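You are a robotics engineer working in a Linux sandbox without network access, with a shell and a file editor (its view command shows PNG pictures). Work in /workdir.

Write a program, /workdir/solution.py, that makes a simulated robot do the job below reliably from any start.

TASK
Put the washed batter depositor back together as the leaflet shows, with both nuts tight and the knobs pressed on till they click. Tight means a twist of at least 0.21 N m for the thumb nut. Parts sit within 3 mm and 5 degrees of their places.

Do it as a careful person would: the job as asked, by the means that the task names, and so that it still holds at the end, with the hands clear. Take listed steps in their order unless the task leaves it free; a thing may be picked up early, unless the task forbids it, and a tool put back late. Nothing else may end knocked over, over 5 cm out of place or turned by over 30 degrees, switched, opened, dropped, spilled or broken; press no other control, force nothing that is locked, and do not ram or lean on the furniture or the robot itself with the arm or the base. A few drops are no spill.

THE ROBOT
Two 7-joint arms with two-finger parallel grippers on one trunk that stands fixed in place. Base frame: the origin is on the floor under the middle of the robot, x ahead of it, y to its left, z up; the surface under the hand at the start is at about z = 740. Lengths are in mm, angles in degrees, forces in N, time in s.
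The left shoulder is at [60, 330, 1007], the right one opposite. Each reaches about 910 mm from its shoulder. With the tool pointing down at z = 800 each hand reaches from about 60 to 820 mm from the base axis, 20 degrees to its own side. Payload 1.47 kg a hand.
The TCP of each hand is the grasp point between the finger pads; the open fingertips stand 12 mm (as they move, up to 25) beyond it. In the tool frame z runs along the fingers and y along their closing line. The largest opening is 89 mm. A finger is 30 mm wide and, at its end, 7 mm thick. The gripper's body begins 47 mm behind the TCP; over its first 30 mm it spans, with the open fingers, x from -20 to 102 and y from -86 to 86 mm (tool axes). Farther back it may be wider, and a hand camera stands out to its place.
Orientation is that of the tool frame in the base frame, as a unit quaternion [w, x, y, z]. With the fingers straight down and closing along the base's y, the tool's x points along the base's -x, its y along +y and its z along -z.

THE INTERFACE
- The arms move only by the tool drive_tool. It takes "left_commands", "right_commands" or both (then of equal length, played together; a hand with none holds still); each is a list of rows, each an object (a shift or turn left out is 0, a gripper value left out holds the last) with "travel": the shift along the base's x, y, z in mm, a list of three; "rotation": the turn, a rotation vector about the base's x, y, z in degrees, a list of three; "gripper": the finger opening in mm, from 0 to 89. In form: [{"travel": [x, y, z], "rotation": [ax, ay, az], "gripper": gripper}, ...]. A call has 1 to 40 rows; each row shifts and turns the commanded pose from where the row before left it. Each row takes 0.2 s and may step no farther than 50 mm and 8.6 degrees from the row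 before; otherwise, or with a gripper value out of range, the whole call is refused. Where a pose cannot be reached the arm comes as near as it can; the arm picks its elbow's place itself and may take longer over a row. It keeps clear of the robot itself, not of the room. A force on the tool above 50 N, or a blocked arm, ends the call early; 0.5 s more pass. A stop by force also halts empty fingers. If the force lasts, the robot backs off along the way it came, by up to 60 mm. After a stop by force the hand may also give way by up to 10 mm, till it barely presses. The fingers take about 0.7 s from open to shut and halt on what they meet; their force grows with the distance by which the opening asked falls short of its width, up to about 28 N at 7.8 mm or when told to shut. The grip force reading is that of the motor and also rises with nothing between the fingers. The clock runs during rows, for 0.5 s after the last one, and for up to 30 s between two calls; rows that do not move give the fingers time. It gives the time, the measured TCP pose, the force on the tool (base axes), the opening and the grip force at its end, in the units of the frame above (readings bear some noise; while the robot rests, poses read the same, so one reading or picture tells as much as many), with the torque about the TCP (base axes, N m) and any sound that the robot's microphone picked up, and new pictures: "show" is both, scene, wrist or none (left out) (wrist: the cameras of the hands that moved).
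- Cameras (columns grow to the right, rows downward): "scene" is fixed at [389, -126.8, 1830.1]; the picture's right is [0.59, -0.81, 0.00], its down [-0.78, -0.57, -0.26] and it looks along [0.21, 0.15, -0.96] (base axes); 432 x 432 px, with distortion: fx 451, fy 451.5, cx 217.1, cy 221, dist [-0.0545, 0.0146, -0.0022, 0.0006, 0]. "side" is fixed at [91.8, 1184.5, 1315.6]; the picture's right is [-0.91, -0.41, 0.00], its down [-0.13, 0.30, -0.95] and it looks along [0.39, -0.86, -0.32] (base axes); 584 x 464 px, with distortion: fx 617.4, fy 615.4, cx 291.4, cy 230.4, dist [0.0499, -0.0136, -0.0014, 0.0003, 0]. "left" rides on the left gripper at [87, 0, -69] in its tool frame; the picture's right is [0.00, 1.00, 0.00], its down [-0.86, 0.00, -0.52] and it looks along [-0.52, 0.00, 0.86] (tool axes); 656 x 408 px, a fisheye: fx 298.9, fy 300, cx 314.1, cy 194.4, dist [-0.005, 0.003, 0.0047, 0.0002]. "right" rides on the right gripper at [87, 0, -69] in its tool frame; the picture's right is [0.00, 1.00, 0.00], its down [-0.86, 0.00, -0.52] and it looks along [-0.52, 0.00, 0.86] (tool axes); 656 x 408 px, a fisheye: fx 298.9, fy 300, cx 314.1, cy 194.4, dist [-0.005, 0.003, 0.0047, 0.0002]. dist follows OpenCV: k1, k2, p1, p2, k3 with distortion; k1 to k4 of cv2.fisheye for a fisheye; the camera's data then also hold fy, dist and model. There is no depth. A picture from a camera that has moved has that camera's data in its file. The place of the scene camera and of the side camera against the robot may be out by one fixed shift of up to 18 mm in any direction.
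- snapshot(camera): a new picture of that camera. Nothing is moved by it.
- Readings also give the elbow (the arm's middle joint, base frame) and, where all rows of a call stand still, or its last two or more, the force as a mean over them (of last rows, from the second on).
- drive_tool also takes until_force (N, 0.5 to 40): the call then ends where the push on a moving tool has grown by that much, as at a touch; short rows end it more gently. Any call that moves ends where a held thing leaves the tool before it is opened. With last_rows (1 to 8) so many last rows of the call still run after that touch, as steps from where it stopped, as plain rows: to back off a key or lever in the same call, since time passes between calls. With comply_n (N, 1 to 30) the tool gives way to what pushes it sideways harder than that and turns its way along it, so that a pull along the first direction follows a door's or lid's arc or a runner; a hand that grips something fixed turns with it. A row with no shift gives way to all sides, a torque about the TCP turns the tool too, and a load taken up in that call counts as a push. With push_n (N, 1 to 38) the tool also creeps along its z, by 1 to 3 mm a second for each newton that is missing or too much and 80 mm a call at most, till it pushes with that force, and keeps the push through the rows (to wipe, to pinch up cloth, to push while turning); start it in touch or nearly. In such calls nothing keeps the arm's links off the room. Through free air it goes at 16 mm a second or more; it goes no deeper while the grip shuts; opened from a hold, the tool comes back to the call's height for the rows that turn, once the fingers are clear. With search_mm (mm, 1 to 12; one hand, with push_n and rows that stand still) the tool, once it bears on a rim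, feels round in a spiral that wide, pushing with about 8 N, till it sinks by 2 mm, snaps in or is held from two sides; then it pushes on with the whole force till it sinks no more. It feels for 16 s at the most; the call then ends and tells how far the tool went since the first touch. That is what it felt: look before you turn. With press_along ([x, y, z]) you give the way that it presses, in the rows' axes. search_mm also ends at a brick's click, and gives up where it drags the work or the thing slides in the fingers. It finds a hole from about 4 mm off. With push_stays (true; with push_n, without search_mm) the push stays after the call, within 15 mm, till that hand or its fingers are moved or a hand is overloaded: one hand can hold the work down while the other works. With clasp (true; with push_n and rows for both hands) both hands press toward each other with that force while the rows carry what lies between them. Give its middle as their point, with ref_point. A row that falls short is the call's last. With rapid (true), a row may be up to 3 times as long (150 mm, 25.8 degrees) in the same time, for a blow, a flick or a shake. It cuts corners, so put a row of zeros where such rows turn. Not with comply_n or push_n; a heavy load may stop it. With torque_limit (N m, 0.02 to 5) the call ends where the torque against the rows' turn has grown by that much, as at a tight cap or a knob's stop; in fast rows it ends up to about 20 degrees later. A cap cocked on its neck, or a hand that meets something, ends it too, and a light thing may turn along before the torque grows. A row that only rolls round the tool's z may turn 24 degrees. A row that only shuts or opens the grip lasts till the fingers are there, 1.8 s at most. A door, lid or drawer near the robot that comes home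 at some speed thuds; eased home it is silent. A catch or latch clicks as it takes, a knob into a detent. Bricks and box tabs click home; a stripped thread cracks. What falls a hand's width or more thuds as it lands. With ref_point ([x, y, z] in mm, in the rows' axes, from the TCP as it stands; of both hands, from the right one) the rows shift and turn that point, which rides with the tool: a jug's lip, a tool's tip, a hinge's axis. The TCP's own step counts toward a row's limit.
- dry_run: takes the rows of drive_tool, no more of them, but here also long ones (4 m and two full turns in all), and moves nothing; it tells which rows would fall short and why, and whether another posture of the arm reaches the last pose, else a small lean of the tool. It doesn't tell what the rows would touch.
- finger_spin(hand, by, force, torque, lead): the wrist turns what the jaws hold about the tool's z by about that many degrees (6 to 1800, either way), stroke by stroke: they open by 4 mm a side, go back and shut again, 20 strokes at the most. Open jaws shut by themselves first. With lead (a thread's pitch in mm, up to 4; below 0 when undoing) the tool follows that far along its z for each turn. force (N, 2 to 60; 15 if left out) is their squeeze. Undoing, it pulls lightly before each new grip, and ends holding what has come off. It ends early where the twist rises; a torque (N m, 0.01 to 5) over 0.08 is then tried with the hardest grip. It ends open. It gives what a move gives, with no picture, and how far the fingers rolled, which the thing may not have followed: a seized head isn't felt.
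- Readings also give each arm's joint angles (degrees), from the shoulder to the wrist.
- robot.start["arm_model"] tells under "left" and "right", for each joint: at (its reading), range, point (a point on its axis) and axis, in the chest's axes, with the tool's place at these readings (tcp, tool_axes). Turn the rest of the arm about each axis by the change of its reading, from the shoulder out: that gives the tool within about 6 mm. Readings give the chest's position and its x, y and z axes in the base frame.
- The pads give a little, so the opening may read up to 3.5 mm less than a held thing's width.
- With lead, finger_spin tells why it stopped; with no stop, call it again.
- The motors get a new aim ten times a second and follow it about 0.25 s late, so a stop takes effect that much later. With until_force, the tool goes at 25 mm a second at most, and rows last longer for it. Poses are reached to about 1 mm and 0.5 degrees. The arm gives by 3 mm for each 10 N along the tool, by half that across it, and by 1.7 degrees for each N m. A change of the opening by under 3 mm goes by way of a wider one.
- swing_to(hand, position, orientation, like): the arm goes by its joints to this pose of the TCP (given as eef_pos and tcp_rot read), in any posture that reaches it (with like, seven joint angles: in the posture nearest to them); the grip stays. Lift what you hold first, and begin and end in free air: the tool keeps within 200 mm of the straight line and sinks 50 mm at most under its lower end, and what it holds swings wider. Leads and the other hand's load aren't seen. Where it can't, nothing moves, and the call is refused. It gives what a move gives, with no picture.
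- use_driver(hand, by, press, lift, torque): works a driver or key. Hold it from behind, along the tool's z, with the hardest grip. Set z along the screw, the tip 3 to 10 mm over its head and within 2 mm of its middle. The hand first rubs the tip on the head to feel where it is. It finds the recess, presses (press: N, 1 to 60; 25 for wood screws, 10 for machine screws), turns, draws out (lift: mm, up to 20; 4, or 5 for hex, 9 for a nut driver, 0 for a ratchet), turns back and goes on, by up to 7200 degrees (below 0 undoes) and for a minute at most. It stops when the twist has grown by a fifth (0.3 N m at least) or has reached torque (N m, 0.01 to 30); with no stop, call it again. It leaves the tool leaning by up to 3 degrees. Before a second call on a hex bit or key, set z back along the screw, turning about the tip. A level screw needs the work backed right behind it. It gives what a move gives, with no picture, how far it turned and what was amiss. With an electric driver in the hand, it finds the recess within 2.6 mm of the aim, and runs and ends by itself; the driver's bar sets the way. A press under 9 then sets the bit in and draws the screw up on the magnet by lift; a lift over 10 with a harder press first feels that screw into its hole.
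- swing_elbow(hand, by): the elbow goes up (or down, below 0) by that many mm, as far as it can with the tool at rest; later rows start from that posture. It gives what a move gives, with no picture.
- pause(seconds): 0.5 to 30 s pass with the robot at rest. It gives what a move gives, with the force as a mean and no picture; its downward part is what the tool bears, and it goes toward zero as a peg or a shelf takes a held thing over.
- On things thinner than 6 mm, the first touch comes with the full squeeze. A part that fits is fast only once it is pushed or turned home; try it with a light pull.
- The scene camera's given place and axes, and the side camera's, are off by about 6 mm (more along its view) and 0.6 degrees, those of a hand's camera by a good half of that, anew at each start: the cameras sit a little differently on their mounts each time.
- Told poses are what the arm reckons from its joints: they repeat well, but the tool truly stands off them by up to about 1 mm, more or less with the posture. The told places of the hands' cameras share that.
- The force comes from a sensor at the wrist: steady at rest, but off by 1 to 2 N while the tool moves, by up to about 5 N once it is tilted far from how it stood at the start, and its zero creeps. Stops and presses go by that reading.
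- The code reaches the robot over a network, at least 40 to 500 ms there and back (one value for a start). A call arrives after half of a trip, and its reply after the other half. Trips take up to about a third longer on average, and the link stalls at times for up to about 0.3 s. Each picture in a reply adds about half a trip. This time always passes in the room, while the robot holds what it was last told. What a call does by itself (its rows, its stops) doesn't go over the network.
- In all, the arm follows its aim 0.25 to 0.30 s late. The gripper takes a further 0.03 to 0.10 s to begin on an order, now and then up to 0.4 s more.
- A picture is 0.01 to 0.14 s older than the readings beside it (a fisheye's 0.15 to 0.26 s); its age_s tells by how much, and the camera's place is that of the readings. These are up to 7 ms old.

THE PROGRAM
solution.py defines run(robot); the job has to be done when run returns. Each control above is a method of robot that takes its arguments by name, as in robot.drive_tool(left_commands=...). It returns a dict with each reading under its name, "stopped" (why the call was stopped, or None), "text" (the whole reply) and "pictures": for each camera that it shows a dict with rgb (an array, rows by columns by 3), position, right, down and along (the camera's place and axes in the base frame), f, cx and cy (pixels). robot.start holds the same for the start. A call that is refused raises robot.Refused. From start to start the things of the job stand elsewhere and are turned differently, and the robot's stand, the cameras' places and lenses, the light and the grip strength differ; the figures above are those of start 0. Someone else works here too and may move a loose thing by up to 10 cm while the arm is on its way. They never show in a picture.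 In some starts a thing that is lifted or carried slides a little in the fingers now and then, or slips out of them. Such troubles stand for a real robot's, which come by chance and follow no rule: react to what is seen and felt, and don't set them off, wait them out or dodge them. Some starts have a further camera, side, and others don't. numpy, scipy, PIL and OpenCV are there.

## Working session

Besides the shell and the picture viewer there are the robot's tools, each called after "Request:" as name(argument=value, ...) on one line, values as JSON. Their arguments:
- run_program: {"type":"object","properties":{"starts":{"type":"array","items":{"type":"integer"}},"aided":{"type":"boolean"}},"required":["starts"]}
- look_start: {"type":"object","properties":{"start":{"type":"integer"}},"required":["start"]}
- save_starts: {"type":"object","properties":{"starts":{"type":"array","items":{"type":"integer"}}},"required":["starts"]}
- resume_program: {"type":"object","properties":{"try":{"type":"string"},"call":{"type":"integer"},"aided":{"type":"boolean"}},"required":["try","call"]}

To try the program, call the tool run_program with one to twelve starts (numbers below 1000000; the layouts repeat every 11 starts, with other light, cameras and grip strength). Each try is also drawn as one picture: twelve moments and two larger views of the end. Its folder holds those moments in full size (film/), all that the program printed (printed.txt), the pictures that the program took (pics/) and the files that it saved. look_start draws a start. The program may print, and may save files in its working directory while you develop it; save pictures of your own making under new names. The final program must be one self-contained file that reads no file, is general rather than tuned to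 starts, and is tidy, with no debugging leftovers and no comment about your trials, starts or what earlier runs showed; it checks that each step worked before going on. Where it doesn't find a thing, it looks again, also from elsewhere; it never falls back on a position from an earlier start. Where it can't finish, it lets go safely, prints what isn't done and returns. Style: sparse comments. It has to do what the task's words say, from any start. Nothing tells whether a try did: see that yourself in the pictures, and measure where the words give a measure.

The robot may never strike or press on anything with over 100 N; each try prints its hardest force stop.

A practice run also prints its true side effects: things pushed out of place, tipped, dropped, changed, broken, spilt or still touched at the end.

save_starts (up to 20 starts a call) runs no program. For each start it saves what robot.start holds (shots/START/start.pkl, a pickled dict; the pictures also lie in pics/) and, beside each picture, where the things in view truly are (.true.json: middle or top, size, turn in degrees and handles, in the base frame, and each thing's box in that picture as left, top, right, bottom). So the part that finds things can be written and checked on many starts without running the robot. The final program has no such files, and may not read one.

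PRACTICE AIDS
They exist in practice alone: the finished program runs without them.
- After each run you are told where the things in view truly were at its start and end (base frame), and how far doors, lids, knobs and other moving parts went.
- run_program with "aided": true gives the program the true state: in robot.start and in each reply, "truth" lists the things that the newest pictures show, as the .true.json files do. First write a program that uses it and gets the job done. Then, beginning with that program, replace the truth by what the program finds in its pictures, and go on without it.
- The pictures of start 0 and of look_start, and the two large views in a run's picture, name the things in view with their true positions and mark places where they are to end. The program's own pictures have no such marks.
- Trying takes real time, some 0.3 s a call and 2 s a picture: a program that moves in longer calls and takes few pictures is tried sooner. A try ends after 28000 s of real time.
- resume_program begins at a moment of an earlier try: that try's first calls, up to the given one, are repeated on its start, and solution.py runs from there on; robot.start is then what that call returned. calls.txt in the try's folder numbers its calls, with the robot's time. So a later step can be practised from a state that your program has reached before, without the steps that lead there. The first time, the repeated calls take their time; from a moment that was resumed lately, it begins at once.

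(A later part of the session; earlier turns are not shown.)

```bash
cd /workdir; cat src/a_geom.py src/b_vision.py
```

```text
"""Puts the batter depositor together with two arms and their wrist cameras."""
from collections import namedtuple
from copy import copy

import cv2
import numpy as np
from scipy.optimize import linear_sum_assignment
from scipy.spatial.transform import Rotation

UP = np.array([0.0, 0.0, 1.0])
TABLE = 740.0
ZONE = (240.0, 960.0, -720.0, 780.0)


class Trouble(Exception):
    """A move, a grip or a check did not go as it should."""


# ---------------------------------------------------------------- geometry

def unit(v):
    return v / (np.linalg.norm(v, axis=-1, keepdims=True) + 1e-12)


def wrap(angle):
    return (angle + 180.0) % 360.0 - 180.0


def pose(at=(0, 0, 0), turn=np.eye(3)):
    T = np.eye(4)
    T[:3, :3], T[:3, 3] = turn, at
    return T


def spin(vector):
    return Rotation.from_rotvec(vector, degrees=True).as_matrix()


def turn_of(R):
    return Rotation.from_matrix(R).as_rotvec(degrees=True)


def apply(T, points):
    return np.asarray(points) @ T[:3, :3].T + T[:3, 3]


def raised(T, by):
    return pose(UP * by) @ T


def lean_of(T):
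    return np.degrees(np.arccos(np.clip(T[2, 2], -1, 1)))


def tool_axes(psi, tilt):
    """Fingers down, the camera toward the bearing psi, the fingers leaning that way by tilt."""
    u = np.array([np.cos(np.radians(psi)), np.sin(np.radians(psi)), 0.0])
    c, s = np.cos(np.radians(tilt)), np.sin(np.radians(tilt))
    return np.column_stack([u * c + UP * s, [u[1], -u[0], 0.0], u * s - UP * c])


def tool_angles(T):
    return (np.degrees(np.arctan2(T[0, 1], -T[1, 1])), np.degrees(np.arctan2(T[2, 0], -T[2, 2])))


def circle(r, z, x=0.0, y=0.0, n=40):
    a = np.arange(n) * 2 * np.pi / n
    return np.column_stack([x + r * np.cos(a), y + r * np.sin(a), np.full(n, float(z))])


def lathe(*profile, y=0.0):
    return np.vstack([circle(r, z, 0.0, y) for r, z in profile])


def block(xs, ys, zs):
    return np.array([[x, y, z] for x in xs for y in ys for z in zs], float)


def slab(width, length, *zs):
    return block((-width / 2, width / 2), (-length / 2, length / 2), zs)


class Shape:
    """Convex solids that show, listed from the bottom up; round marks on top of and under them; solids that hardly show."""

    def __init__(self, colour, solids, marks=(), faint=(), face=None, under=()):
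        self.colour, self.solids, self.bulk, self.face = colour, solids, solids + list(faint), face or self
        self.marks = [(*mark, 1) for mark in marks] + [(*mark, -1) for mark in under]
        self.points, self.all_points = np.vstack(solids), np.vstack(self.bulk)
        self.middle = (self.points.min(0) + self.points.max(0)) / 2
        self.radius = np.hypot(*self.points[:, :2].T).max()
        self.height = self.all_points[:, 2].max()

    def resting(self, level, lean=0.0, bearing=0.0):
        """Its pose on a level surface, with its middle over the origin."""
        R = spin(UP * bearing) @ spin([0, lean, 0])
        return pose([*-(R @ self.middle)[:2], level - (self.all_points @ R[2]).min()], R)

    def outline(self, T, eye, count=70):
        """Points of the edges seen from the eye, with their outward normals."""
        eye = apply(np.linalg.inv(T), eye)
        w = unit(self.middle - eye)
        u = unit(np.cross(w, [0.6, 0.8, 0.01]))
        basis = np.column_stack([u, np.cross(w, u), w])

        def flat(points):
            q = (points - eye) @ basis
            return q[:, :2] / np.maximum(q[:, 2:], 1.0)

        def hull(points):
            return points[cv2.convexHull(np.float32(flat(points) * 100), returnPoints=False).ravel()]

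        loops = [hull(s) for s in self.solids]
        edges = [(i, loop, 1) for i, loop in enumerate(loops)]
        edges += [(i, hull(mark), -1) for i, mark, facing in self.marks if facing * unit(eye - mark.mean(0))[2] > 0.15]
        sides = [np.roll(loop, -1, 0) - loop for _, loop, _ in edges]
        lengths = [np.linalg.norm(s, axis=1) for s in sides]
        step = sum(n.sum() for n in lengths) / count
        points, normals = [], []
        for (i, loop, sign), side, length in zip(edges, sides, lengths):
            ends = np.cumsum(length)
            n = max(10, int(ends[-1] / step))
            s = (np.arange(n) + 0.5) * ends[-1] / n
            k = np.searchsorted(ends, s)
            p = loop[k] + side[k] * (1 - (ends[k] - s) / length[k])[:, None]
            normal = unit(np.cross(side[k], p - eye)) * sign
            probe, seen = flat(p + normal), np.ones(n, bool)
            for j, other in enumerate(loops):
                if (i - j) * w[2] > 0 or (j != i and self.colour and sign > 0):
                    a = flat(other)
                    d, q = np.roll(a, -1, 0) - a, probe[:, None] - a
                    seen &= (d[:, 0] * q[..., 1] - d[:, 1] * q[..., 0]).min(1) < 0
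            points.append(p[seen])
            normals.append(normal[seen])
        return apply(T, np.vstack(points)), np.vstack(normals) @ T[:3, :3].T


PITCH, STUD = 62.0, 122.0
SHELF, POST_TOP, STUD_TOP = 66.0, 125.0, 149.0
SLOTS = (-PITCH, 0.0, PITCH)
POSTS = [lathe((7.5, 6), (7.5, POST_TOP), y=y) for y in (-STUD, STUD)]
STUDS = [lathe((4, POST_TOP), (4, STUD_TOP), y=y) for y in (-STUD, STUD)]
FRAME_TOPS = [slab(90.1, 300.2, 6.9), slab(60.4, 276.3, SHELF)]
FRAME = Shape('metal', FRAME_TOPS)
FRAME_EDGES = Shape(None, FRAME_TOPS + POSTS + STUDS,
                    [(1, circle(15.4, SHELF, 0, y)) for y in SLOTS]
                    + [(0, circle(3.6, 8.5, x, y)) for x in (-36, 36) for y in (-142, 142)])
RING = lathe((17.8, 0), (18.4, 0.6), (18.4, 5.2), (17.6, 6))
KNOB = lathe((12, 0.4), (12, 17.3), (8, 21))
SHAFT = lathe((7.5, 16), (7.5, 85))
PLATE_HOLES = [(0, circle(19.65, 8, 0, y)) for y in SLOTS]
SHAPES = {
    'nozzle': Shape('teal', [lathe((5, 0), (15, 20), (15, 28)), lathe((22.9, 28), (22.9, 42.8), (21, 44))],
                    face=Shape(None, [lathe((23.2, 27.8), (23.2, 43.5), (20.8, 44))],
                               [(0, circle(19.6, 41.6)), (0, circle(7.8, 30.4))])),
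    'ring': Shape('red', [RING], face=Shape(None, [RING], [(0, circle(7.8, 5.9))])),
    'barrel': Shape('white', [lathe((23, 45), (23, 50))], faint=[lathe((19, 0), (19, 64))],
                    face=Shape(None, [lathe((23.2, 43.7), (23.2, 50))])),
    'plate': Shape('metal', [slab(54, 276, 8.0)], PLATE_HOLES, [slab(54, 276, 0.0)],
                   Shape(None, [slab(54, 276, 0.0, 8.0)], PLATE_HOLES + [(0, circle(4.6, 8, 0, y)) for y in (-STUD, STUD)])),
    'nut': Shape('yellow', [lathe((8, 0), (8, 6)), lathe((13.6, 6.5), (13.6, 18))],
                 face=Shape(None, [circle(13.6, 17.9)], [(0, circle(4, 17.9))])),
    'piston': Shape('white', [lathe((15.5, 13), (15.5, 16)), SHAFT], faint=[lathe((15.5, 0), (15.5, 13)), lathe((4, 85), (4, 105))],
                    face=Shape(None, [lathe((15.4, 13.8), (15.4, 16.3)), SHAFT, lathe((4, 85), (4, 104.3)), circle(2.8, 104.8)])),
    'bar': Shape('dark', [slab(24, 160, 0.0, 8.0)],
                 face=Shape(None, [slab(24, 160, 0.0, 8.0)], [(0, circle(4.5, 8, 0, y)) for y in SLOTS])),
    'knob': Shape('red', [KNOB], face=Shape(None, [KNOB])),
}

# the edges by which a part is known from any side
ALL_ROUND = {
    'barrel': Shape(None, [lathe((19, 0), (19, 43)), lathe((23.2, 43.7), (23.2, 50))]),
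    'nut': Shape(None, [lathe((8, 0), (8, 6)), lathe((13.7, 6.2), (13.7, 17.9))], [(1, circle(4, 17.9)), (1, circle(13.6, 17.9))],
                 under=[(0, circle(4, 0)), (0, circle(8, 0)), (1, circle(13.6, 6.2))]),
    'knob': Shape(None, [KNOB], [(0, circle(8, 21))], under=[(0, circle(4, 0)), (0, circle(12, 0))]),
}
IN_PLACE = {'ring': Shape(None, [circle(7.8, 5.9)]),
            'piston': Shape(None, [lathe((7.5, 66), (7.5, 85)), lathe((4, 85), (4, 104.3)), circle(2.8, 104.8)])}

# width, grip: the part's width and height where it is gripped; floor: what the fingers stay above; depth: most pad
# beyond the grip; tilt: most lean of the tool when fitting; seat: the part's height on the frame; entry: length of
# the fit; slots: its places along the frame; leans: how it may lie once it has fallen
Spec = namedtuple('Spec', 'width grip floor depth tilt seat entry slots leans')
SPECS = {
    'nozzle': Spec(46, 38.0, 28, 8, 62, 38.0, 28, SLOTS, (59, 180)),
    'ring': Spec(37, 4.5, 0, 3, 13, 69.0, 13, SLOTS, ()),
    'barrel': Spec(38, 58.0, 50, 7, 36, 75.0, 7, SLOTS, (85, 180)),
    'plate': Spec(54, 4.0, -9, 7, 36, 125.0, 24, (0.0,), ()),
    'nut': Spec(28, 12.0, 3, 7, 0, 133.0, 16, (-STUD, STUD), (49, 90, 180)),
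    'piston': Spec(15, 78.0, 65, 11, 42, 75.0, 64, SLOTS, (96,)),
    'bar': Spec(24, 4.0, -9, 7, 36, 160.0, 20, (0.0,), ()),
    'knob': Spec(24, 12.0, 1, 9, 36, 168.0, 12, SLOTS, (90, 180)),
}
FALLEN_GRIPS = {'nozzle': (46, 36.0), 'barrel': (46, 47.0), 'nut': (28, 12.0), 'piston': (15, 72.0), 'knob': (24, 10.0)}
# where along a lying part the fingers may catch hold of it, and how far past its axis they then reach
CATCHES = {'nozzle': ((30, 6),), 'barrel': ((32, 7), (14, 7), (50, 7)), 'nut': ((10, 6),), 'knob': ((10, 6),),
           'piston': ((8, -9), (8, 6), (50, 5), (85, 4))}
FLAT, FASTENERS = ('plate', 'bar'), ('nut', 'knob')
# points at which a part shows its own colour from above
BARE = {'nozzle': circle(13, 31), 'ring': circle(11, 6), 'barrel': circle(21.3, 50), 'nut': circle(8.5, 18), 'knob': circle(5, 21),
        'piston': block([0], [0], np.arange(70, 100, 2)),
        'plate': block((-18, 0, 18), (-105, -92, -31, 31, 92, 105), [8]), 'bar': block((-7, 0, 7), (-73, -45, -18, 18, 45, 73), [8])}
REST_TOP = 16.0


# ---------------------------------------------------------------- the gripper

CAMERA_MOUNT = pose((86.7, -0.1, -69.56), np.array([[0, -0.8558, -0.5173], [1, 0, 0], [0, -0.5173, 0.8558]]))


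def fingertip(width):
    """How far the fingertips stand beyond the TCP at this opening."""
    return np.sqrt(55.0 ** 2 - (35.465 - (88.8 - width) / 2) ** 2) - 30.0


def gripper_boxes(width):
    """The fingers' boxes and the body's boxes in the tool frame, as (x, y, z) ranges."""
    y, z = width / 2, fingertip(width)
    finger = [((-15.3, 15.3), (y, y + 7.5), (z - 38, z)),
              ((-9, 9), (y + 7, y + 14.5), (z - 38, z - 9)),
              ((-15, 15), (y, y + 22), (z - 50, z - 36)),
              ((-15, 15), (y + 8, min(y + 51, 87)), (-66, z - 47))]
    fingers = finger + [(xs, (-ys[1], -ys[0]), zs) for xs, ys, zs in finger]
    body = [((-24, 27), (-50, 50), (-100, -49)), ((-38, 38), (-52, 52), (-150, -100)), ((-61, -30), (-17, 17), (-122, -82)),
            ((72, 111), (-15, 15), (-96, -56)), ((30, 80), (-9, 9), (-130, -78)), ((-46, 46), (-54, 54), (-290, -150))]
    return fingers, body


def skin(box, step):
    """Points spread over the faces of a box."""
    ticks = [np.linspace(a, b, int(np.ceil((b - a) / step)) + 1) for a, b in box]
    points = np.stack(np.meshgrid(*ticks), -1).reshape(-1, 3)
    return points[(np.isclose(points, points.min(0)) | np.isclose(points, points.max(0))).any(1)]


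FINGER_LINES = [((-15.2, 0.4, -33), (-15.2, 0.4, -5), (0, -1, 0), 12),
                ((-11, 0.4, -0.7), (11, 0.4, -0.7), (0, -1, 0), 12),
                ((15.0, 3, -1.3), (15.0, 6, -1.3), (0, 0, 1), 4),
                ((15.45, 7.3, -2), (15.45, 7.3, -9), (0, 1, 0), 5),
                ((7.5, 14.3, -15), (7.5, 14.3, -27), (0, 1, 0), 7)]


def finger_edges(width):
    """The fingers' edges that the hand's own camera sees, with their outward normals."""
    tip = np.array([0, width / 2 - 0.004 * (88.8 - width), fingertip(width)])
    points, normals = [], []
    for mirror in (np.array([1, 1, 1.0]), np.array([1, -1, 1.0])):
        for a, b, out, n in FINGER_LINES:
            p = (np.linspace(a, b, n) + tip) * mirror
            normal = unit(np.cross(p[-1] - p[0], p - CAMERA_MOUNT[:3, 3]))
            points.append(p)
            normals.append(normal * np.sign(normal @ (out * mirror))[:, None])
    return np.vstack(points), np.vstack(normals)


def hold(kind, width, height, tilt, limits):
    """The tool's pose in a part's frame for a grip at this tilt, with as much pad on the part as the limits allow.

    Each limit is the tool's tilt over a surface and the grip's height above that surface."""
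    side, depth = np.meshgrid(np.arange(-14, 14.1, 0.5), np.arange(0.5, SPECS[kind].depth + 0.1, 0.5))
    worth = np.minimum(15.3 - abs(side), 10) * depth - 0.01 * abs(side)
    for angle, room in limits:
        t = np.radians(angle)
        worth *= 15.3 * abs(np.sin(t)) + side * np.sin(t) + depth * np.cos(t) < room - 1.49
    if not worth.any():
        return None
    R, k = tool_axes(90 if kind in FLAT else 0, tilt), worth.argmax()
    return pose(UP * height - R @ [side.flat[k], 0, fingertip(width) - depth.flat[k]], R)


# ---------------------------------------------------------------- seeing

def ramp(value, low, high):
    return np.clip((value - low) / (high - low), 0, 1)


def sample(image, uv, how=cv2.INTER_LINEAR):
    flat = np.float32(uv).reshape(-1, 1, 2)
    out = [cv2.remap(image, flat[i:i + 30000], None, how) for i in range(0, len(flat), 30000)]
    return np.concatenate(out).reshape(uv.shape[:-1] + image.shape[2:])


class View:
    """One picture of a hand's camera, with its colours sorted."""

    def __init__(self, picture, width, fix=np.eye(4)):
        u, _, vt = np.linalg.svd(np.column_stack([picture[k] for k in ('right', 'down', 'along')]))
        self.told = pose(picture['position'], u @ vt)
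        self.tool = self.told @ np.linalg.inv(CAMERA_MOUNT)
        self.focal = np.array([picture['f'], picture.get('fy', picture['f'])])
        self.centre = np.array([picture['cx'], picture['cy']])
        self.dist, self.width, self.plain = picture['dist'], width, None
        self.mount(fix)
        self.sort_colours(picture['rgb'])
        self.mask_hand()

    def mount(self, fix):
        self.camera = self.told @ fix
        self.eye = self.camera[:3, 3]

    def project(self, points):
        q = (points - self.eye) @ self.camera[:3, :3]
        r = np.hypot(q[..., 0], q[..., 1]) + 1e-9
        t = np.minimum(np.arctan2(r, q[..., 2]), 1.5)
        k, t2 = self.dist, t * t
        bent = t * (1 + t2 * (k[0] + t2 * (k[1] + t2 * (k[2] + t2 * k[3]))))
        return q[..., :2] * (bent / r)[..., None] * self.focal + self.centre

    def rays(self):
        """The directions, near enough, in which every second pixel looks."""
        q = (np.dstack(np.indices(self.clear.shape)[::-1, ::2, ::2]) + 0.5 - self.centre) / self.focal
        t = np.linalg.norm(q, axis=2, keepdims=True)
        return np.dstack([unit(q) * np.sin(t), np.cos(t)]) @ self.camera[:3, :3].T

    def pixel(self, point):
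        """The size in mm of a pixel at this point."""
        return np.linalg.norm(point - self.eye) / self.focal[0]

    def sort_colours(self, rgb):
        image = cv2.GaussianBlur(np.float32(rgb), (0, 0), 0.7)
        few = image[::4, ::4].reshape(-1, 3)
        blue = few[(few[:, 2] > 1.25 * few[:, 0]) & (few[:, 2] > 1.08 * few[:, 1]) & (few[:, 2] > 25)]
        mat = np.median(blue, 0) if len(blue) > 200 else np.array([80.0, 105.0, 135.0])
        self.image = np.float32(image / mat * [0.6, 0.78, 1.0])
        r, g, b = np.moveaxis(self.image + 0.02, 2, 0)
        red = ramp(1 - g / r, 0.3, 0.5) * ramp(1 - b / r, 0.2, 0.4) * ramp(r, 0.2, 0.3)
        yellow = ramp(1 - b / g, 0.3, 0.5) * ramp(r / g, 0.9, 1.05) * (1 - red) * ramp(r, 0.15, 0.25)
        teal = ramp(1 - r / g, 0.3, 0.48) * ramp(g / b, 0.78, 0.88) * ramp(g, 0.08, 0.13)
        grey = ramp(r / b, 0.7, 0.9) * (1 - red) * (1 - yellow)
        maps = dict(red=red, yellow=yellow, teal=teal, white=grey * ramp(r, 0.55, 0.9), metal=grey * ramp(r, 0.5, 0.75),
                    dark=ramp(r, 0.5, 0.3) * ramp(r / b, 0.65, 0.85) * (1 - red),
                    mat=ramp(r / b, 0.86, 0.76) * ramp(g / b, 0.95, 0.88) * (1 - teal) * ramp(b, 0.2, 0.3))
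        self.maps = {name: np.uint8(share * 255) for name, share in maps.items()}

    def mask_hand(self):
        rows, cols = np.indices(self.image.shape[:2])
        clear = np.uint8(np.hypot(cols - self.centre[0], rows - self.centre[1]) < 1.04 * self.focal[0])
        clear[:3], clear[-3:] = 0, 0
        fingers, body = gripper_boxes(self.width)
        for box in fingers + body[:1]:
            outline = cv2.convexHull(np.int32(self.project(apply(self.tool, skin(box, 12)))))
            cv2.fillConvexPoly(clear, outline, 0)
        self.clear = cv2.erode(clear, np.ones((5, 5), np.uint8))

    def shows(self, points):
        return sample(self.clear, self.project(points)) > 0

    def has(self, colour, points):
        uv = self.project(points)
        return sample(self.maps[colour], uv) / 255 * sample(self.clear, uv)

    def edges(self, points, normals, reach, colour=None):
        """Pixels and normals of the points, how far out the nearest edges lie, and which were found."""
        uv = self.project(points)
        along = unit(self.project(points + 0.1 * np.cross(normals, unit(points - self.eye))) - uv)
        n = np.column_stack([along[:, 1], -along[:, 0]])
        n *= np.sign(((self.project(points + 0.1 * normals) - uv) * n).sum(1))[:, None]
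        s = np.arange(-np.ceil(reach) - 2, np.ceil(reach) + 2.1, 0.5)
        at = (uv[:, None, None] + s[:, None, None] * n[:, None, None]
              + np.arange(-1, 2)[:, None] * along[:, None, None])
        profile = sample(self.image, at, cv2.INTER_CUBIC).mean(2)
        change = np.linalg.norm(profile[:, 5:-3] - profile[:, 3:-5], axis=2)
        if colour:
            share = sample(self.maps[colour], at).mean(2) / 255
            change = np.sqrt(change) * np.maximum(share[:, 1:-7] - share[:, 7:-1], 0)
        peak = np.ones(change.shape, bool)
        peak[:, 1:] &= change[:, 1:] >= change[:, :-1]
        peak[:, :-1] &= change[:, :-1] >= change[:, 1:]
        k = np.argmax(change * peak * np.exp(-0.5 * (s[4:-4] / reach) ** 2), axis=1)
        each = np.arange(len(k))
        window = profile[each[:, None], k[:, None] + np.arange(9)]
        step = window[:, 0] - window[:, -1]
        mix = ((window - window[:, -1:]) * step[:, None]).sum(2) / ((step ** 2).sum(1)[:, None] + 1e-9)
        off = s[k] + 0.5 * (np.clip(mix, 0, 1).sum(1) - 0.5)
        found = (change[each, k] > (0.08 if colour else 0.04)) & (np.linalg.norm(step, axis=1) > 0.08)
        return uv, n, off, found


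SLIDE = np.eye(6)[:2]
SLIDE_AND_TURN = np.eye(6)[[0, 1, 5]]
FREE = np.eye(6)[:5]


def fit(shape, T, views, moves=SLIDE, reaches=(4, 2, 1, 0.7), stiff=0.02):
    """Moves the pose till the outline lies on the pictures' edges. Gives it and the share that does."""
    total, match = np.zeros(len(moves)), 0.0
    for reach in reaches:
        middle = apply(T, shape.middle)
        rows, offs, seen = [], [], 0
        for view in views:
            points, normals = shape.outline(T, view.eye, 90 + int(shape.radius))
            shown = view.shows(points)
            seen += max(shown.sum(), 0.5 * len(points))
            if shown.sum() < 8:
                continue
            points, normals, size = points[shown], normals[shown], view.pixel(middle)
            uv, n, off, found = view.edges(points, normals, max(1.5, reach / size), shape.colour)
            speed = moves[:, None, :3] + np.cross(np.radians(moves[:, None, 3:]), points - middle)
            slope = ((view.project(points + 0.05 * speed) - uv) * n).sum(2).T / 0.05
            scale = max(0.6, reach / size / 3)
            rows.append(slope[found] / scale)
            offs.append(off[found] / scale)
        if not rows:
            return T, 0.0
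        A, off, x = np.vstack(rows), np.concatenate(offs), np.zeros(len(moves))
        for _ in range(5):
            # blur makes a coloured thing look a little smaller
            b = off - (np.clip(np.median(off - A @ x), -1.7, 0) if shape.colour and len(off) else 0)
            w = 1 / (1 + (b - A @ x) ** 2)
            x = np.linalg.solve((A.T * w) @ A + np.eye(len(x)) * stiff, (A.T * w) @ b - stiff * total)
        total += x
        twist = x @ moves
        T = pose(middle + twist[:3], spin(twist[3:])) @ pose(-middle) @ T
        match = (abs(b - A @ x) < 1.3).sum() / seen
    return T, match


def search(view, shape, rest, zone, least=0.4):
    """Places where the shape, lying as in the pose rest, shows in its colour: (score, pose), best first."""
    hits, tile = [], 60.0
    ticks = np.arange(-tile / 2, tile / 2, 2.5 if shape.radius < 50 else 4.0)
    grid = block(ticks, ticks, [0.0])
    probes = apply(rest, shape.middle + 0.8 * (shape.points[::7] - shape.middle))
    tiles = block(np.arange(zone[0], zone[1], tile) + tile / 2, np.arange(zone[2], zone[3], tile) + tile / 2, [0.0])
    coarse = block(ticks[1::4], ticks[1::4], [0.0])
    worth = view.has(shape.colour, tiles[:, None, None] + coarse[:, None] + probes).mean(2).max(1) > 0.25
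    for centre in tiles[worth]:
        size = view.pixel(centre + rest[:3, 3])
        if size > 0.09 * shape.radius + 0.7:
            continue
        points, normals = shape.outline(pose(centre) @ rest, view.eye, 36 + int(shape.radius / 3))
        margin = max(1.8 + shape.radius / 60, 1.4 * size)
        inner, outer = points - margin * normals, points + margin * normals
        near = grid[view.has(shape.colour, grid[:, None] + inner[::5]).mean(1) > 0.75 * least]
        if len(near):
            weight = np.exp(8 * (normals @ normals.T - 1)).sum(1) ** -0.7
            shown = view.shows(near[:, None] + inner) & view.shows(near[:, None] + outer)
            edge = view.has(shape.colour, near[:, None] + inner) * (1 - view.has(shape.colour, near[:, None] + outer))
            score = (edge * shown) @ weight / np.maximum(shown @ weight, 0.7 * weight.sum())
            hits += [(s, centre + p) for s, p in zip(score, near) if s > least]
    best = []
    for s, p in sorted(hits, key=lambda hit: -hit[0]):
        if all(np.linalg.norm(p - q) > 15 for _, q in best):
            best.append((s, p))
    return [(s, pose(p) @ rest) for s, p in best]


def search_flat(view, shape, level, barred):
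    """Likely poses of a flat part that lies at this level under the camera, from the edges in a straightened picture."""
    ticks = np.arange(-330, 330, 2.0)
    plane = block(ticks, ticks, [0.0]).reshape(len(ticks), -1, 3) + [*view.eye[:2], level + shape.height]
    uv = view.project(plane)
    top = cv2.GaussianBlur(sample(view.image, uv), (0, 0), 0.8)
    usable = cv2.erode(sample(view.clear, uv) * ~barred(plane), np.ones((5, 5), np.uint8))
    gx, gy = np.gradient(top, axis=(0, 1))
    slopes = [np.linalg.norm(gx * np.cos(a) + gy * np.sin(a), axis=2) for a in np.arange(12) * np.pi / 12]
    edges = [np.pad(cv2.dilate(np.uint16(40 * ramp(slopes[k] - 2 * slopes[k - 6], 0.004, 0.025)) * usable, np.ones((2, 2))), 80)
             for k in range(12)]
    hits = []
    for yaw in range(0, 180, 3):
        T = pose(turn=spin(UP * yaw))
        points, normals = shape.face.outline(T, UP * 1e4, 70)
        ways = np.rint(np.arctan2(normals[:, 1], normals[:, 0]) * 12 / np.pi).astype(int) % 12
        score = sum(edges[k][i:i + len(ticks), j:j + len(ticks)] for (i, j), k in zip(np.rint(points[:, :2] / 2).astype(int) + 80, ways))
        k = np.unravel_index(score.argmax(), score.shape)
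        hits.append((score[k] / 40 / len(points), pose(plane[k] - UP * shape.height) @ T))
    best = []
    for score, T in sorted(hits, key=lambda hit: -hit[0]):
        if score > 0.3 and all(np.linalg.norm((T - other)[:3, 3]) > 12 for other in best):
            best.append(T)
    return best[:4]


def mount_fix(x):
    return pose(x[:3], spin(x[3:6]))


def camera_shift(finger_views):
    """A first guess of the camera's place on the hand, from where the dark fingers show."""
    shifts = block(np.arange(-7.5, 7.6, 0.75), np.arange(-7.5, 7.6, 0.75), np.arange(-18, 18.1, 1.0))
    score = np.zeros(len(shifts))
    for view in finger_views:
        view.mount(np.eye(4))
        points, normals = finger_edges(view.width)
        points, normals = apply(view.tool, points[::2]), normals[::2] @ view.tool[:3, :3].T
        moved = points - (shifts @ view.told[:3, :3].T)[:, None]
        inner, outer = (sample(view.maps['mat'], view.project(moved + d * normals)) / 255 for d in (-0.8, 0.8))
        score += (outer * (1 - inner)).sum(1)
    return shifts[np.argmax(score)]


def calibrate(frame, frame_views, finger_views):
    """How the camera sits on the hand and where the frame stands for this arm, and the share of edges that agree."""
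    def placed(x):
        return pose(frame[:3, 3] + x[7:10], spin(UP * x[10]) @ frame[:3, :3])

    def sightings(x, reach, finger_reach):
        found = []
        for view in finger_views:
            view.mount(mount_fix(x))
            points, normals = finger_edges(view.width)
            points, normals = apply(view.tool, points), normals @ view.tool[:3, :3].T
            uv, n, off, ok = view.edges(points, normals, finger_reach)
            found.append((view, None, points[ok], (uv + off[:, None] * n)[ok], n[ok]))
        for i, view in enumerate(frame_views if reach else ()):
            view.mount(mount_fix(x))
            T = pose(x[11 + 3 * i:14 + 3 * i]) @ placed(x)
            points, normals = FRAME_EDGES.outline(T, view.eye, 420)
            uv, n, off, ok = view.edges(points, normals, reach)
            local = apply(np.linalg.inv(T), points)
            ok &= view.shows(points) & (np.hypot(local[:, 0], abs(local[:, 1]) - STUD) > 9)
            found.append((view, i, local[ok], (uv + off[:, None] * n)[ok], n[ok]))
        return found

    def errors(x, found):
        out, fix, T = [], mount_fix(x), placed(x)
        for view, i, points, uv, n in found:
            view.mount(fix)
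            points = points if i is None else apply(T, points) + x[11 + 3 * i:14 + 3 * i]
            out.append(((view.project(points) - uv) * n).sum(1) + (x[6] if i is None else 0))
        return np.concatenate(out)

    x = np.zeros(11 + 3 * len(frame_views))
    x[:3] = camera_shift(finger_views)
    for reach, finger_reach in ((0, 4), (10, 4), (6, 4), (4, 3), (3, 3), (2, 2), (2, 2)):
        found, soft = sightings(x, reach, finger_reach), max(0.4, (reach or finger_reach) / 5)
        prior = np.r_[[0.02] * 3, [0.2 if reach else 100] * 3, 2, 0.01, 0.01, 5, 0.01, [3] * (len(x) - 11)]

        e, step = errors(x, found), np.zeros(len(x))
        A = np.column_stack([(errors(x + d, found) - e) / 0.01 for d in np.eye(len(x)) * 0.01])
        for _ in range(12):
            w = 1 / (1 + ((e + A @ step) / soft) ** 2)
            step = -np.linalg.solve((A.T * w) @ A + np.diag(prior ** 2), (A.T * w) @ e + prior ** 2 * x)
        x = x + step
    agree = np.mean(abs(errors(x, found)) < 0.7)
    for view in frame_views + finger_views:
        view.mount(mount_fix(x))
        view.mask_hand()
    return mount_fix(x), placed(x), agree
```

```bash
cd /workdir; cat src/c_arm.py
```

```text
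# ---------------------------------------------------------------- moving

REACH = 645.5
REST_JOINTS = (0, -10, 0, 110, 0, 85, 0)


class Arm:
    """One arm: its kinematics, its moves and its camera."""

    def __init__(self, job, side):
        self.job, self.robot, self.side = job, job.robot, side
        self.sign = 1 if side == 'left' else -1
        model, chest = job.robot.start['arm_model'][side], np.array(job.robot.start['chest position'])
        self.zero, self.limits = np.array(model['at']), np.array(model['range'])
        self.pivots, self.axes = np.array(model['point']) + chest, unit(np.array(model['axis']))
        self.home = pose(np.array(model['tcp']) + chest, np.array(model['tool_axes']).T)
        self.shoulder = self.pivots[0]
        self.rest = pose((480, self.sign * 330, 1060), tool_axes(0, 0))
        self.fix, self.frame, self.opening, self.parked, self.clicked = np.eye(4), None, 89.0, False, False
        self.elbow_limit = self.sign * self.reading('elbow')[1]

    def reading(self, name):
        return np.array(self.job.last[f'{self.side}_{name}'], float)

    @property
    def other(self):
        return self.job.arms[self.sign < 0]

    @property
    def tool(self):
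        return pose(self.reading('eef_pos'), Rotation.from_quat(np.roll(self.reading('tcp_rot'), -1)).as_matrix())

    @property
    def width(self):
        return float(self.reading('width'))

    def forward(self, joints):
        T, pivots, axes = np.eye(4), [], []
        for pivot, axis, R in zip(self.pivots, self.axes, spin(self.axes * (joints - self.zero)[:, None])):
            pivots.append(apply(T, pivot))
            axes.append(T[:3, :3] @ axis)
            T = T @ pose(pivot - R @ pivot, R)
        return T @ self.home, np.array(pivots), np.array(axes)

    def solve(self, joints, goal, swivel=0.0):
        """The joints nearest to these for a pose, the elbow swung by swivel, and the joints' places."""
        for i in range(5):
            T, pivots, axes = self.forward(joints)
            miss = np.r_[(goal - T)[:3, 3] / 1000, np.radians(turn_of(goal[:3, :3] @ T[:3, :3].T))]
            if i and np.linalg.norm(miss) < 5e-4:
                return joints, pivots
            J = np.vstack([np.cross(axes, (T[:3, 3] - pivots) / 1000).T, axes.T])
            joints = joints + np.degrees(J.T @ np.linalg.solve(J @ J.T + 1e-5 * np.eye(6), miss))
            if swivel and not i:
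                null = np.linalg.svd(J)[2][-1]
                moved = self.swivel(self.forward(joints + null)[1]) - self.swivel(self.forward(joints)[1])
                joints = joints + null * np.clip(swivel / moved, -12, 12)
        return None, None

    def swivel(self, pivots):
        """How far the elbow is swung from its highest place toward the robot's middle."""
        line, elbow = unit(pivots[5] - pivots[0]), pivots[3] - pivots[0]
        up = unit(UP - line[2] * line)
        return -self.sign * np.degrees(np.arctan2(elbow @ np.cross(up, line), elbow @ up))

    def reaches(self, tools):
        """For an array of tool poses: the wrist's distance, its bearing and the places of wrist and elbow."""
        z = tools[..., :3, 2]
        flange = tools[..., :3, 3] - 247 * z - self.shoulder
        wrist = flange - 76 * unit(flange - (flange * z).sum(-1, keepdims=True) * z)
        far, line = np.linalg.norm(wrist, axis=-1), unit(wrist)
        along = np.clip((far ** 2 + 298 ** 2 - 351 ** 2) / (2 * far), -298, 298)[..., None]
        elbow = line * along + unit(UP - line[..., 2:] * line) * np.sqrt(298 ** 2 - along ** 2)
        return far, np.degrees(np.arctan2(flange[..., 1], flange[..., 0])), wrist + self.shoulder, elbow + self.shoulder

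    def drawn_in(self, T):
        """The pose, moved toward the shoulder if it is out of reach."""
        beyond = self.reaches(T)[0] - REACH
        return pose(unit((self.shoulder - T[:3, 3]) * [1, 1, 0]) * 1.1 * beyond) @ T if beyond > 0 else T

    def sweep(self, keys, step=40.0):
        """Tool poses, one for each row, from the first key through the others."""
        poses, roll = [], self.sign * self.reading('joint angles')[6]
        for a, b in zip(keys, keys[1:]):
            ends = []
            for T, guess in ((a, roll), (b, 0.0)):
                psi, tilt = tool_angles(T)
                near = self.reaches(T)[1] + guess
                ends.append(np.r_[T[:3, 3], near + wrap(psi - near), tilt, turn_of(tool_axes(psi, tilt).T @ T[:3, :3])])
            change, roll = ends[1] - ends[0], ends[1][3] - self.reaches(b)[1]
            size = max(np.linalg.norm(change[:3]) / step, (np.hypot(*change[3:5]) + np.linalg.norm(change[5:])) / 8)
            pace = np.minimum(1, np.minimum(np.arange(int(size) + 2), np.arange(int(size) + 2)[::-1]) + 0.5)
            for u in np.cumsum(pace) / pace.sum():
                x = ends[0] + change * u
                poses.append(self.drawn_in(pose(x[:3], tool_axes(x[3], x[4]) @ spin(x[5:]))))
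            poses.append(poses[-1])
        return poses

    def can(self, poses):
        """Whether the joints allow these poses one after the other, with the elbow kept up."""
        joints = self.reading('joint angles')
        pivots = self.forward(joints)[1]
        for T in poses:
            joints, pivots = self.solve(joints, T, np.clip(10 - self.swivel(pivots), -8, 8) * (abs(joints[1]) > 22))
            if joints is None or self.strained(joints):
                return False
        return True

    def drive(self, rows, **options):
        self.parked = False
        self.job.last = self.robot.drive_tool(**{self.side + '_commands': rows}, **options)
        self.clicked |= any(word in self.job.last['text'] for word in ('snap', 'click'))
        if self.job.load and 'left the tool' in (self.job.last['stopped'] or ''):
            raise Trouble('it slipped from the fingers')
        return self.job.last['stopped']

    def run(self, poses, **options):
        """Plays poses as rows from where the tool stands. Tells why it stopped early, if it did."""
        chain = [self.tool] + list(poses)
        rows = [dict(travel=(b - a)[:3, 3].tolist(), rotation=turn_of(b[:3, :3] @ a[:3, :3].T).tolist())
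                for a, b in zip(chain, chain[1:])]
        for i in range(0, len(rows), 40):
            if self.drive(rows[i:i + 40], **options):
                return self.job.last['stopped']

    def shift(self, by, step=25.0, **options):
        n = int(np.ceil(np.linalg.norm(by) / step + 1e-6))
        for i in range(0, n, 40):
            if self.drive([dict(travel=(np.array(by) / n).tolist())] * min(40, n - i), **options):
                return self.job.last['stopped']

    def rise(self, by, step=15.0, **options):
        T = self.tool
        return self.run([self.drawn_in(raised(T, h)) for h in np.linspace(0, by, 2 + int(abs(by) / step))[1:]], **options)

    def settle(self, goal, within=0.3):
        """Nudges the tool till it reads as the goal."""
        force = self.reading('wrist_force')
        for i in range(9):
            T, slack = self.tool, within + 0.06 * i
            shift, turn = (goal - T)[:3, 3], turn_of(goal[:3, :3] @ T[:3, :3].T)
            if np.linalg.norm(shift * [1, 1, 0.4]) < slack and np.linalg.norm(turn) < 0.7 * slack:
                return
            if np.linalg.norm(shift) > 15 or np.linalg.norm(turn) > 5:
                raise Trouble('the arm fell short')
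            stopped = self.drive([dict(travel=shift.tolist(), rotation=turn.tolist()), {}])
            if stopped or np.linalg.norm(self.reading('wrist_force') - force) > 8:
                raise Trouble('the hand met something')

    def grip(self, opening):
        self.opening = float(np.clip(opening, 0, 89))
        self.drive([dict(gripper=self.opening)])

    def look(self):
        self.drive([{}, {}], show='wrist')
        return View(self.job.last['pictures'][self.side], self.width, self.fix)

    def swing_to(self, joints):
        """Takes the posture nearest to these joints, with the tool ending where it stands. Tells whether it could."""
        try:
            self.job.last = self.robot.swing_to(hand=self.side, position=self.reading('eef_pos').tolist(),
                                                orientation=self.reading('tcp_rot').tolist(), like=list(map(float, joints)))
        except self.robot.Refused:
            return False
        return True

    def swing(self, aim=10.0):
        """Swings the elbow to just inside its highest place, without winding the shoulder up."""
        for _ in range(4):
            joints = self.reading('joint angles')
            goal, pivots, _ = self.forward(joints)
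            start, bearing = self.swivel(pivots), self.reaches(goal)[1]
            if abs(aim - start) < 5:
                return
            for share in np.minimum(np.arange(1, 15) / 10, 1):
                after, places = self.solve(joints, goal, start + share * np.clip(aim - start, -22, 22) - self.swivel(pivots))
                if after is None or self.strained(after) or abs(after[0] - bearing) > max(75, abs(joints[0] - bearing)):
                    break
                joints, pivots = after, places
            if abs(self.swivel(pivots) - start) < 2:
                return
            if not self.swing_to(joints):
                self.job.last = self.robot.swing_elbow(hand=self.side, by=100)
                return

    def strained(self, joints):
        return (abs(joints - self.limits.mean(1)) > np.ptp(self.limits, axis=1) / 2 - 3).any()

    def glide(self, goal, step=40.0):
        if np.abs(self.tool - goal).max() > 1.5 or np.abs(self.tool - goal)[:3, :3].max() > 0.03:
            if self.run(self.sweep([self.tool, goal], step)):
                raise Trouble(self.job.last['stopped'])

    def follow(self, poses):
        """Plays poses as rows, and stops on the way to swing the elbow up where it strays."""
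        stuck = False
        while len(poses):
            joints, n = self.reading('joint angles'), 0
            limit = max(self.elbow_limit, self.sign * self.reading('elbow')[1]) + 6
            for T in poses:
                joints, pivots = self.solve(joints, T)
                if joints is None or self.strained(joints) or self.sign * pivots[3, 1] > limit:
                    break
                if n > 1 and not -30 < self.swivel(pivots) < 50:
                    break
                n += 1
            if n == 0 and stuck:
                raise Trouble('the arm cannot go that way')
            if n and self.run(poses[:n]):
                raise Trouble(self.job.last['stopped'])
            poses, stuck = poses[n:], n == 0
            swivel = self.swivel(self.forward(self.reading('joint angles'))[1])
            if len(poses) or not -12 < swivel < 32 or self.sign * self.reading('elbow')[1] > self.elbow_limit:
                self.swing(30 if stuck and swivel > 4 else 10)
```

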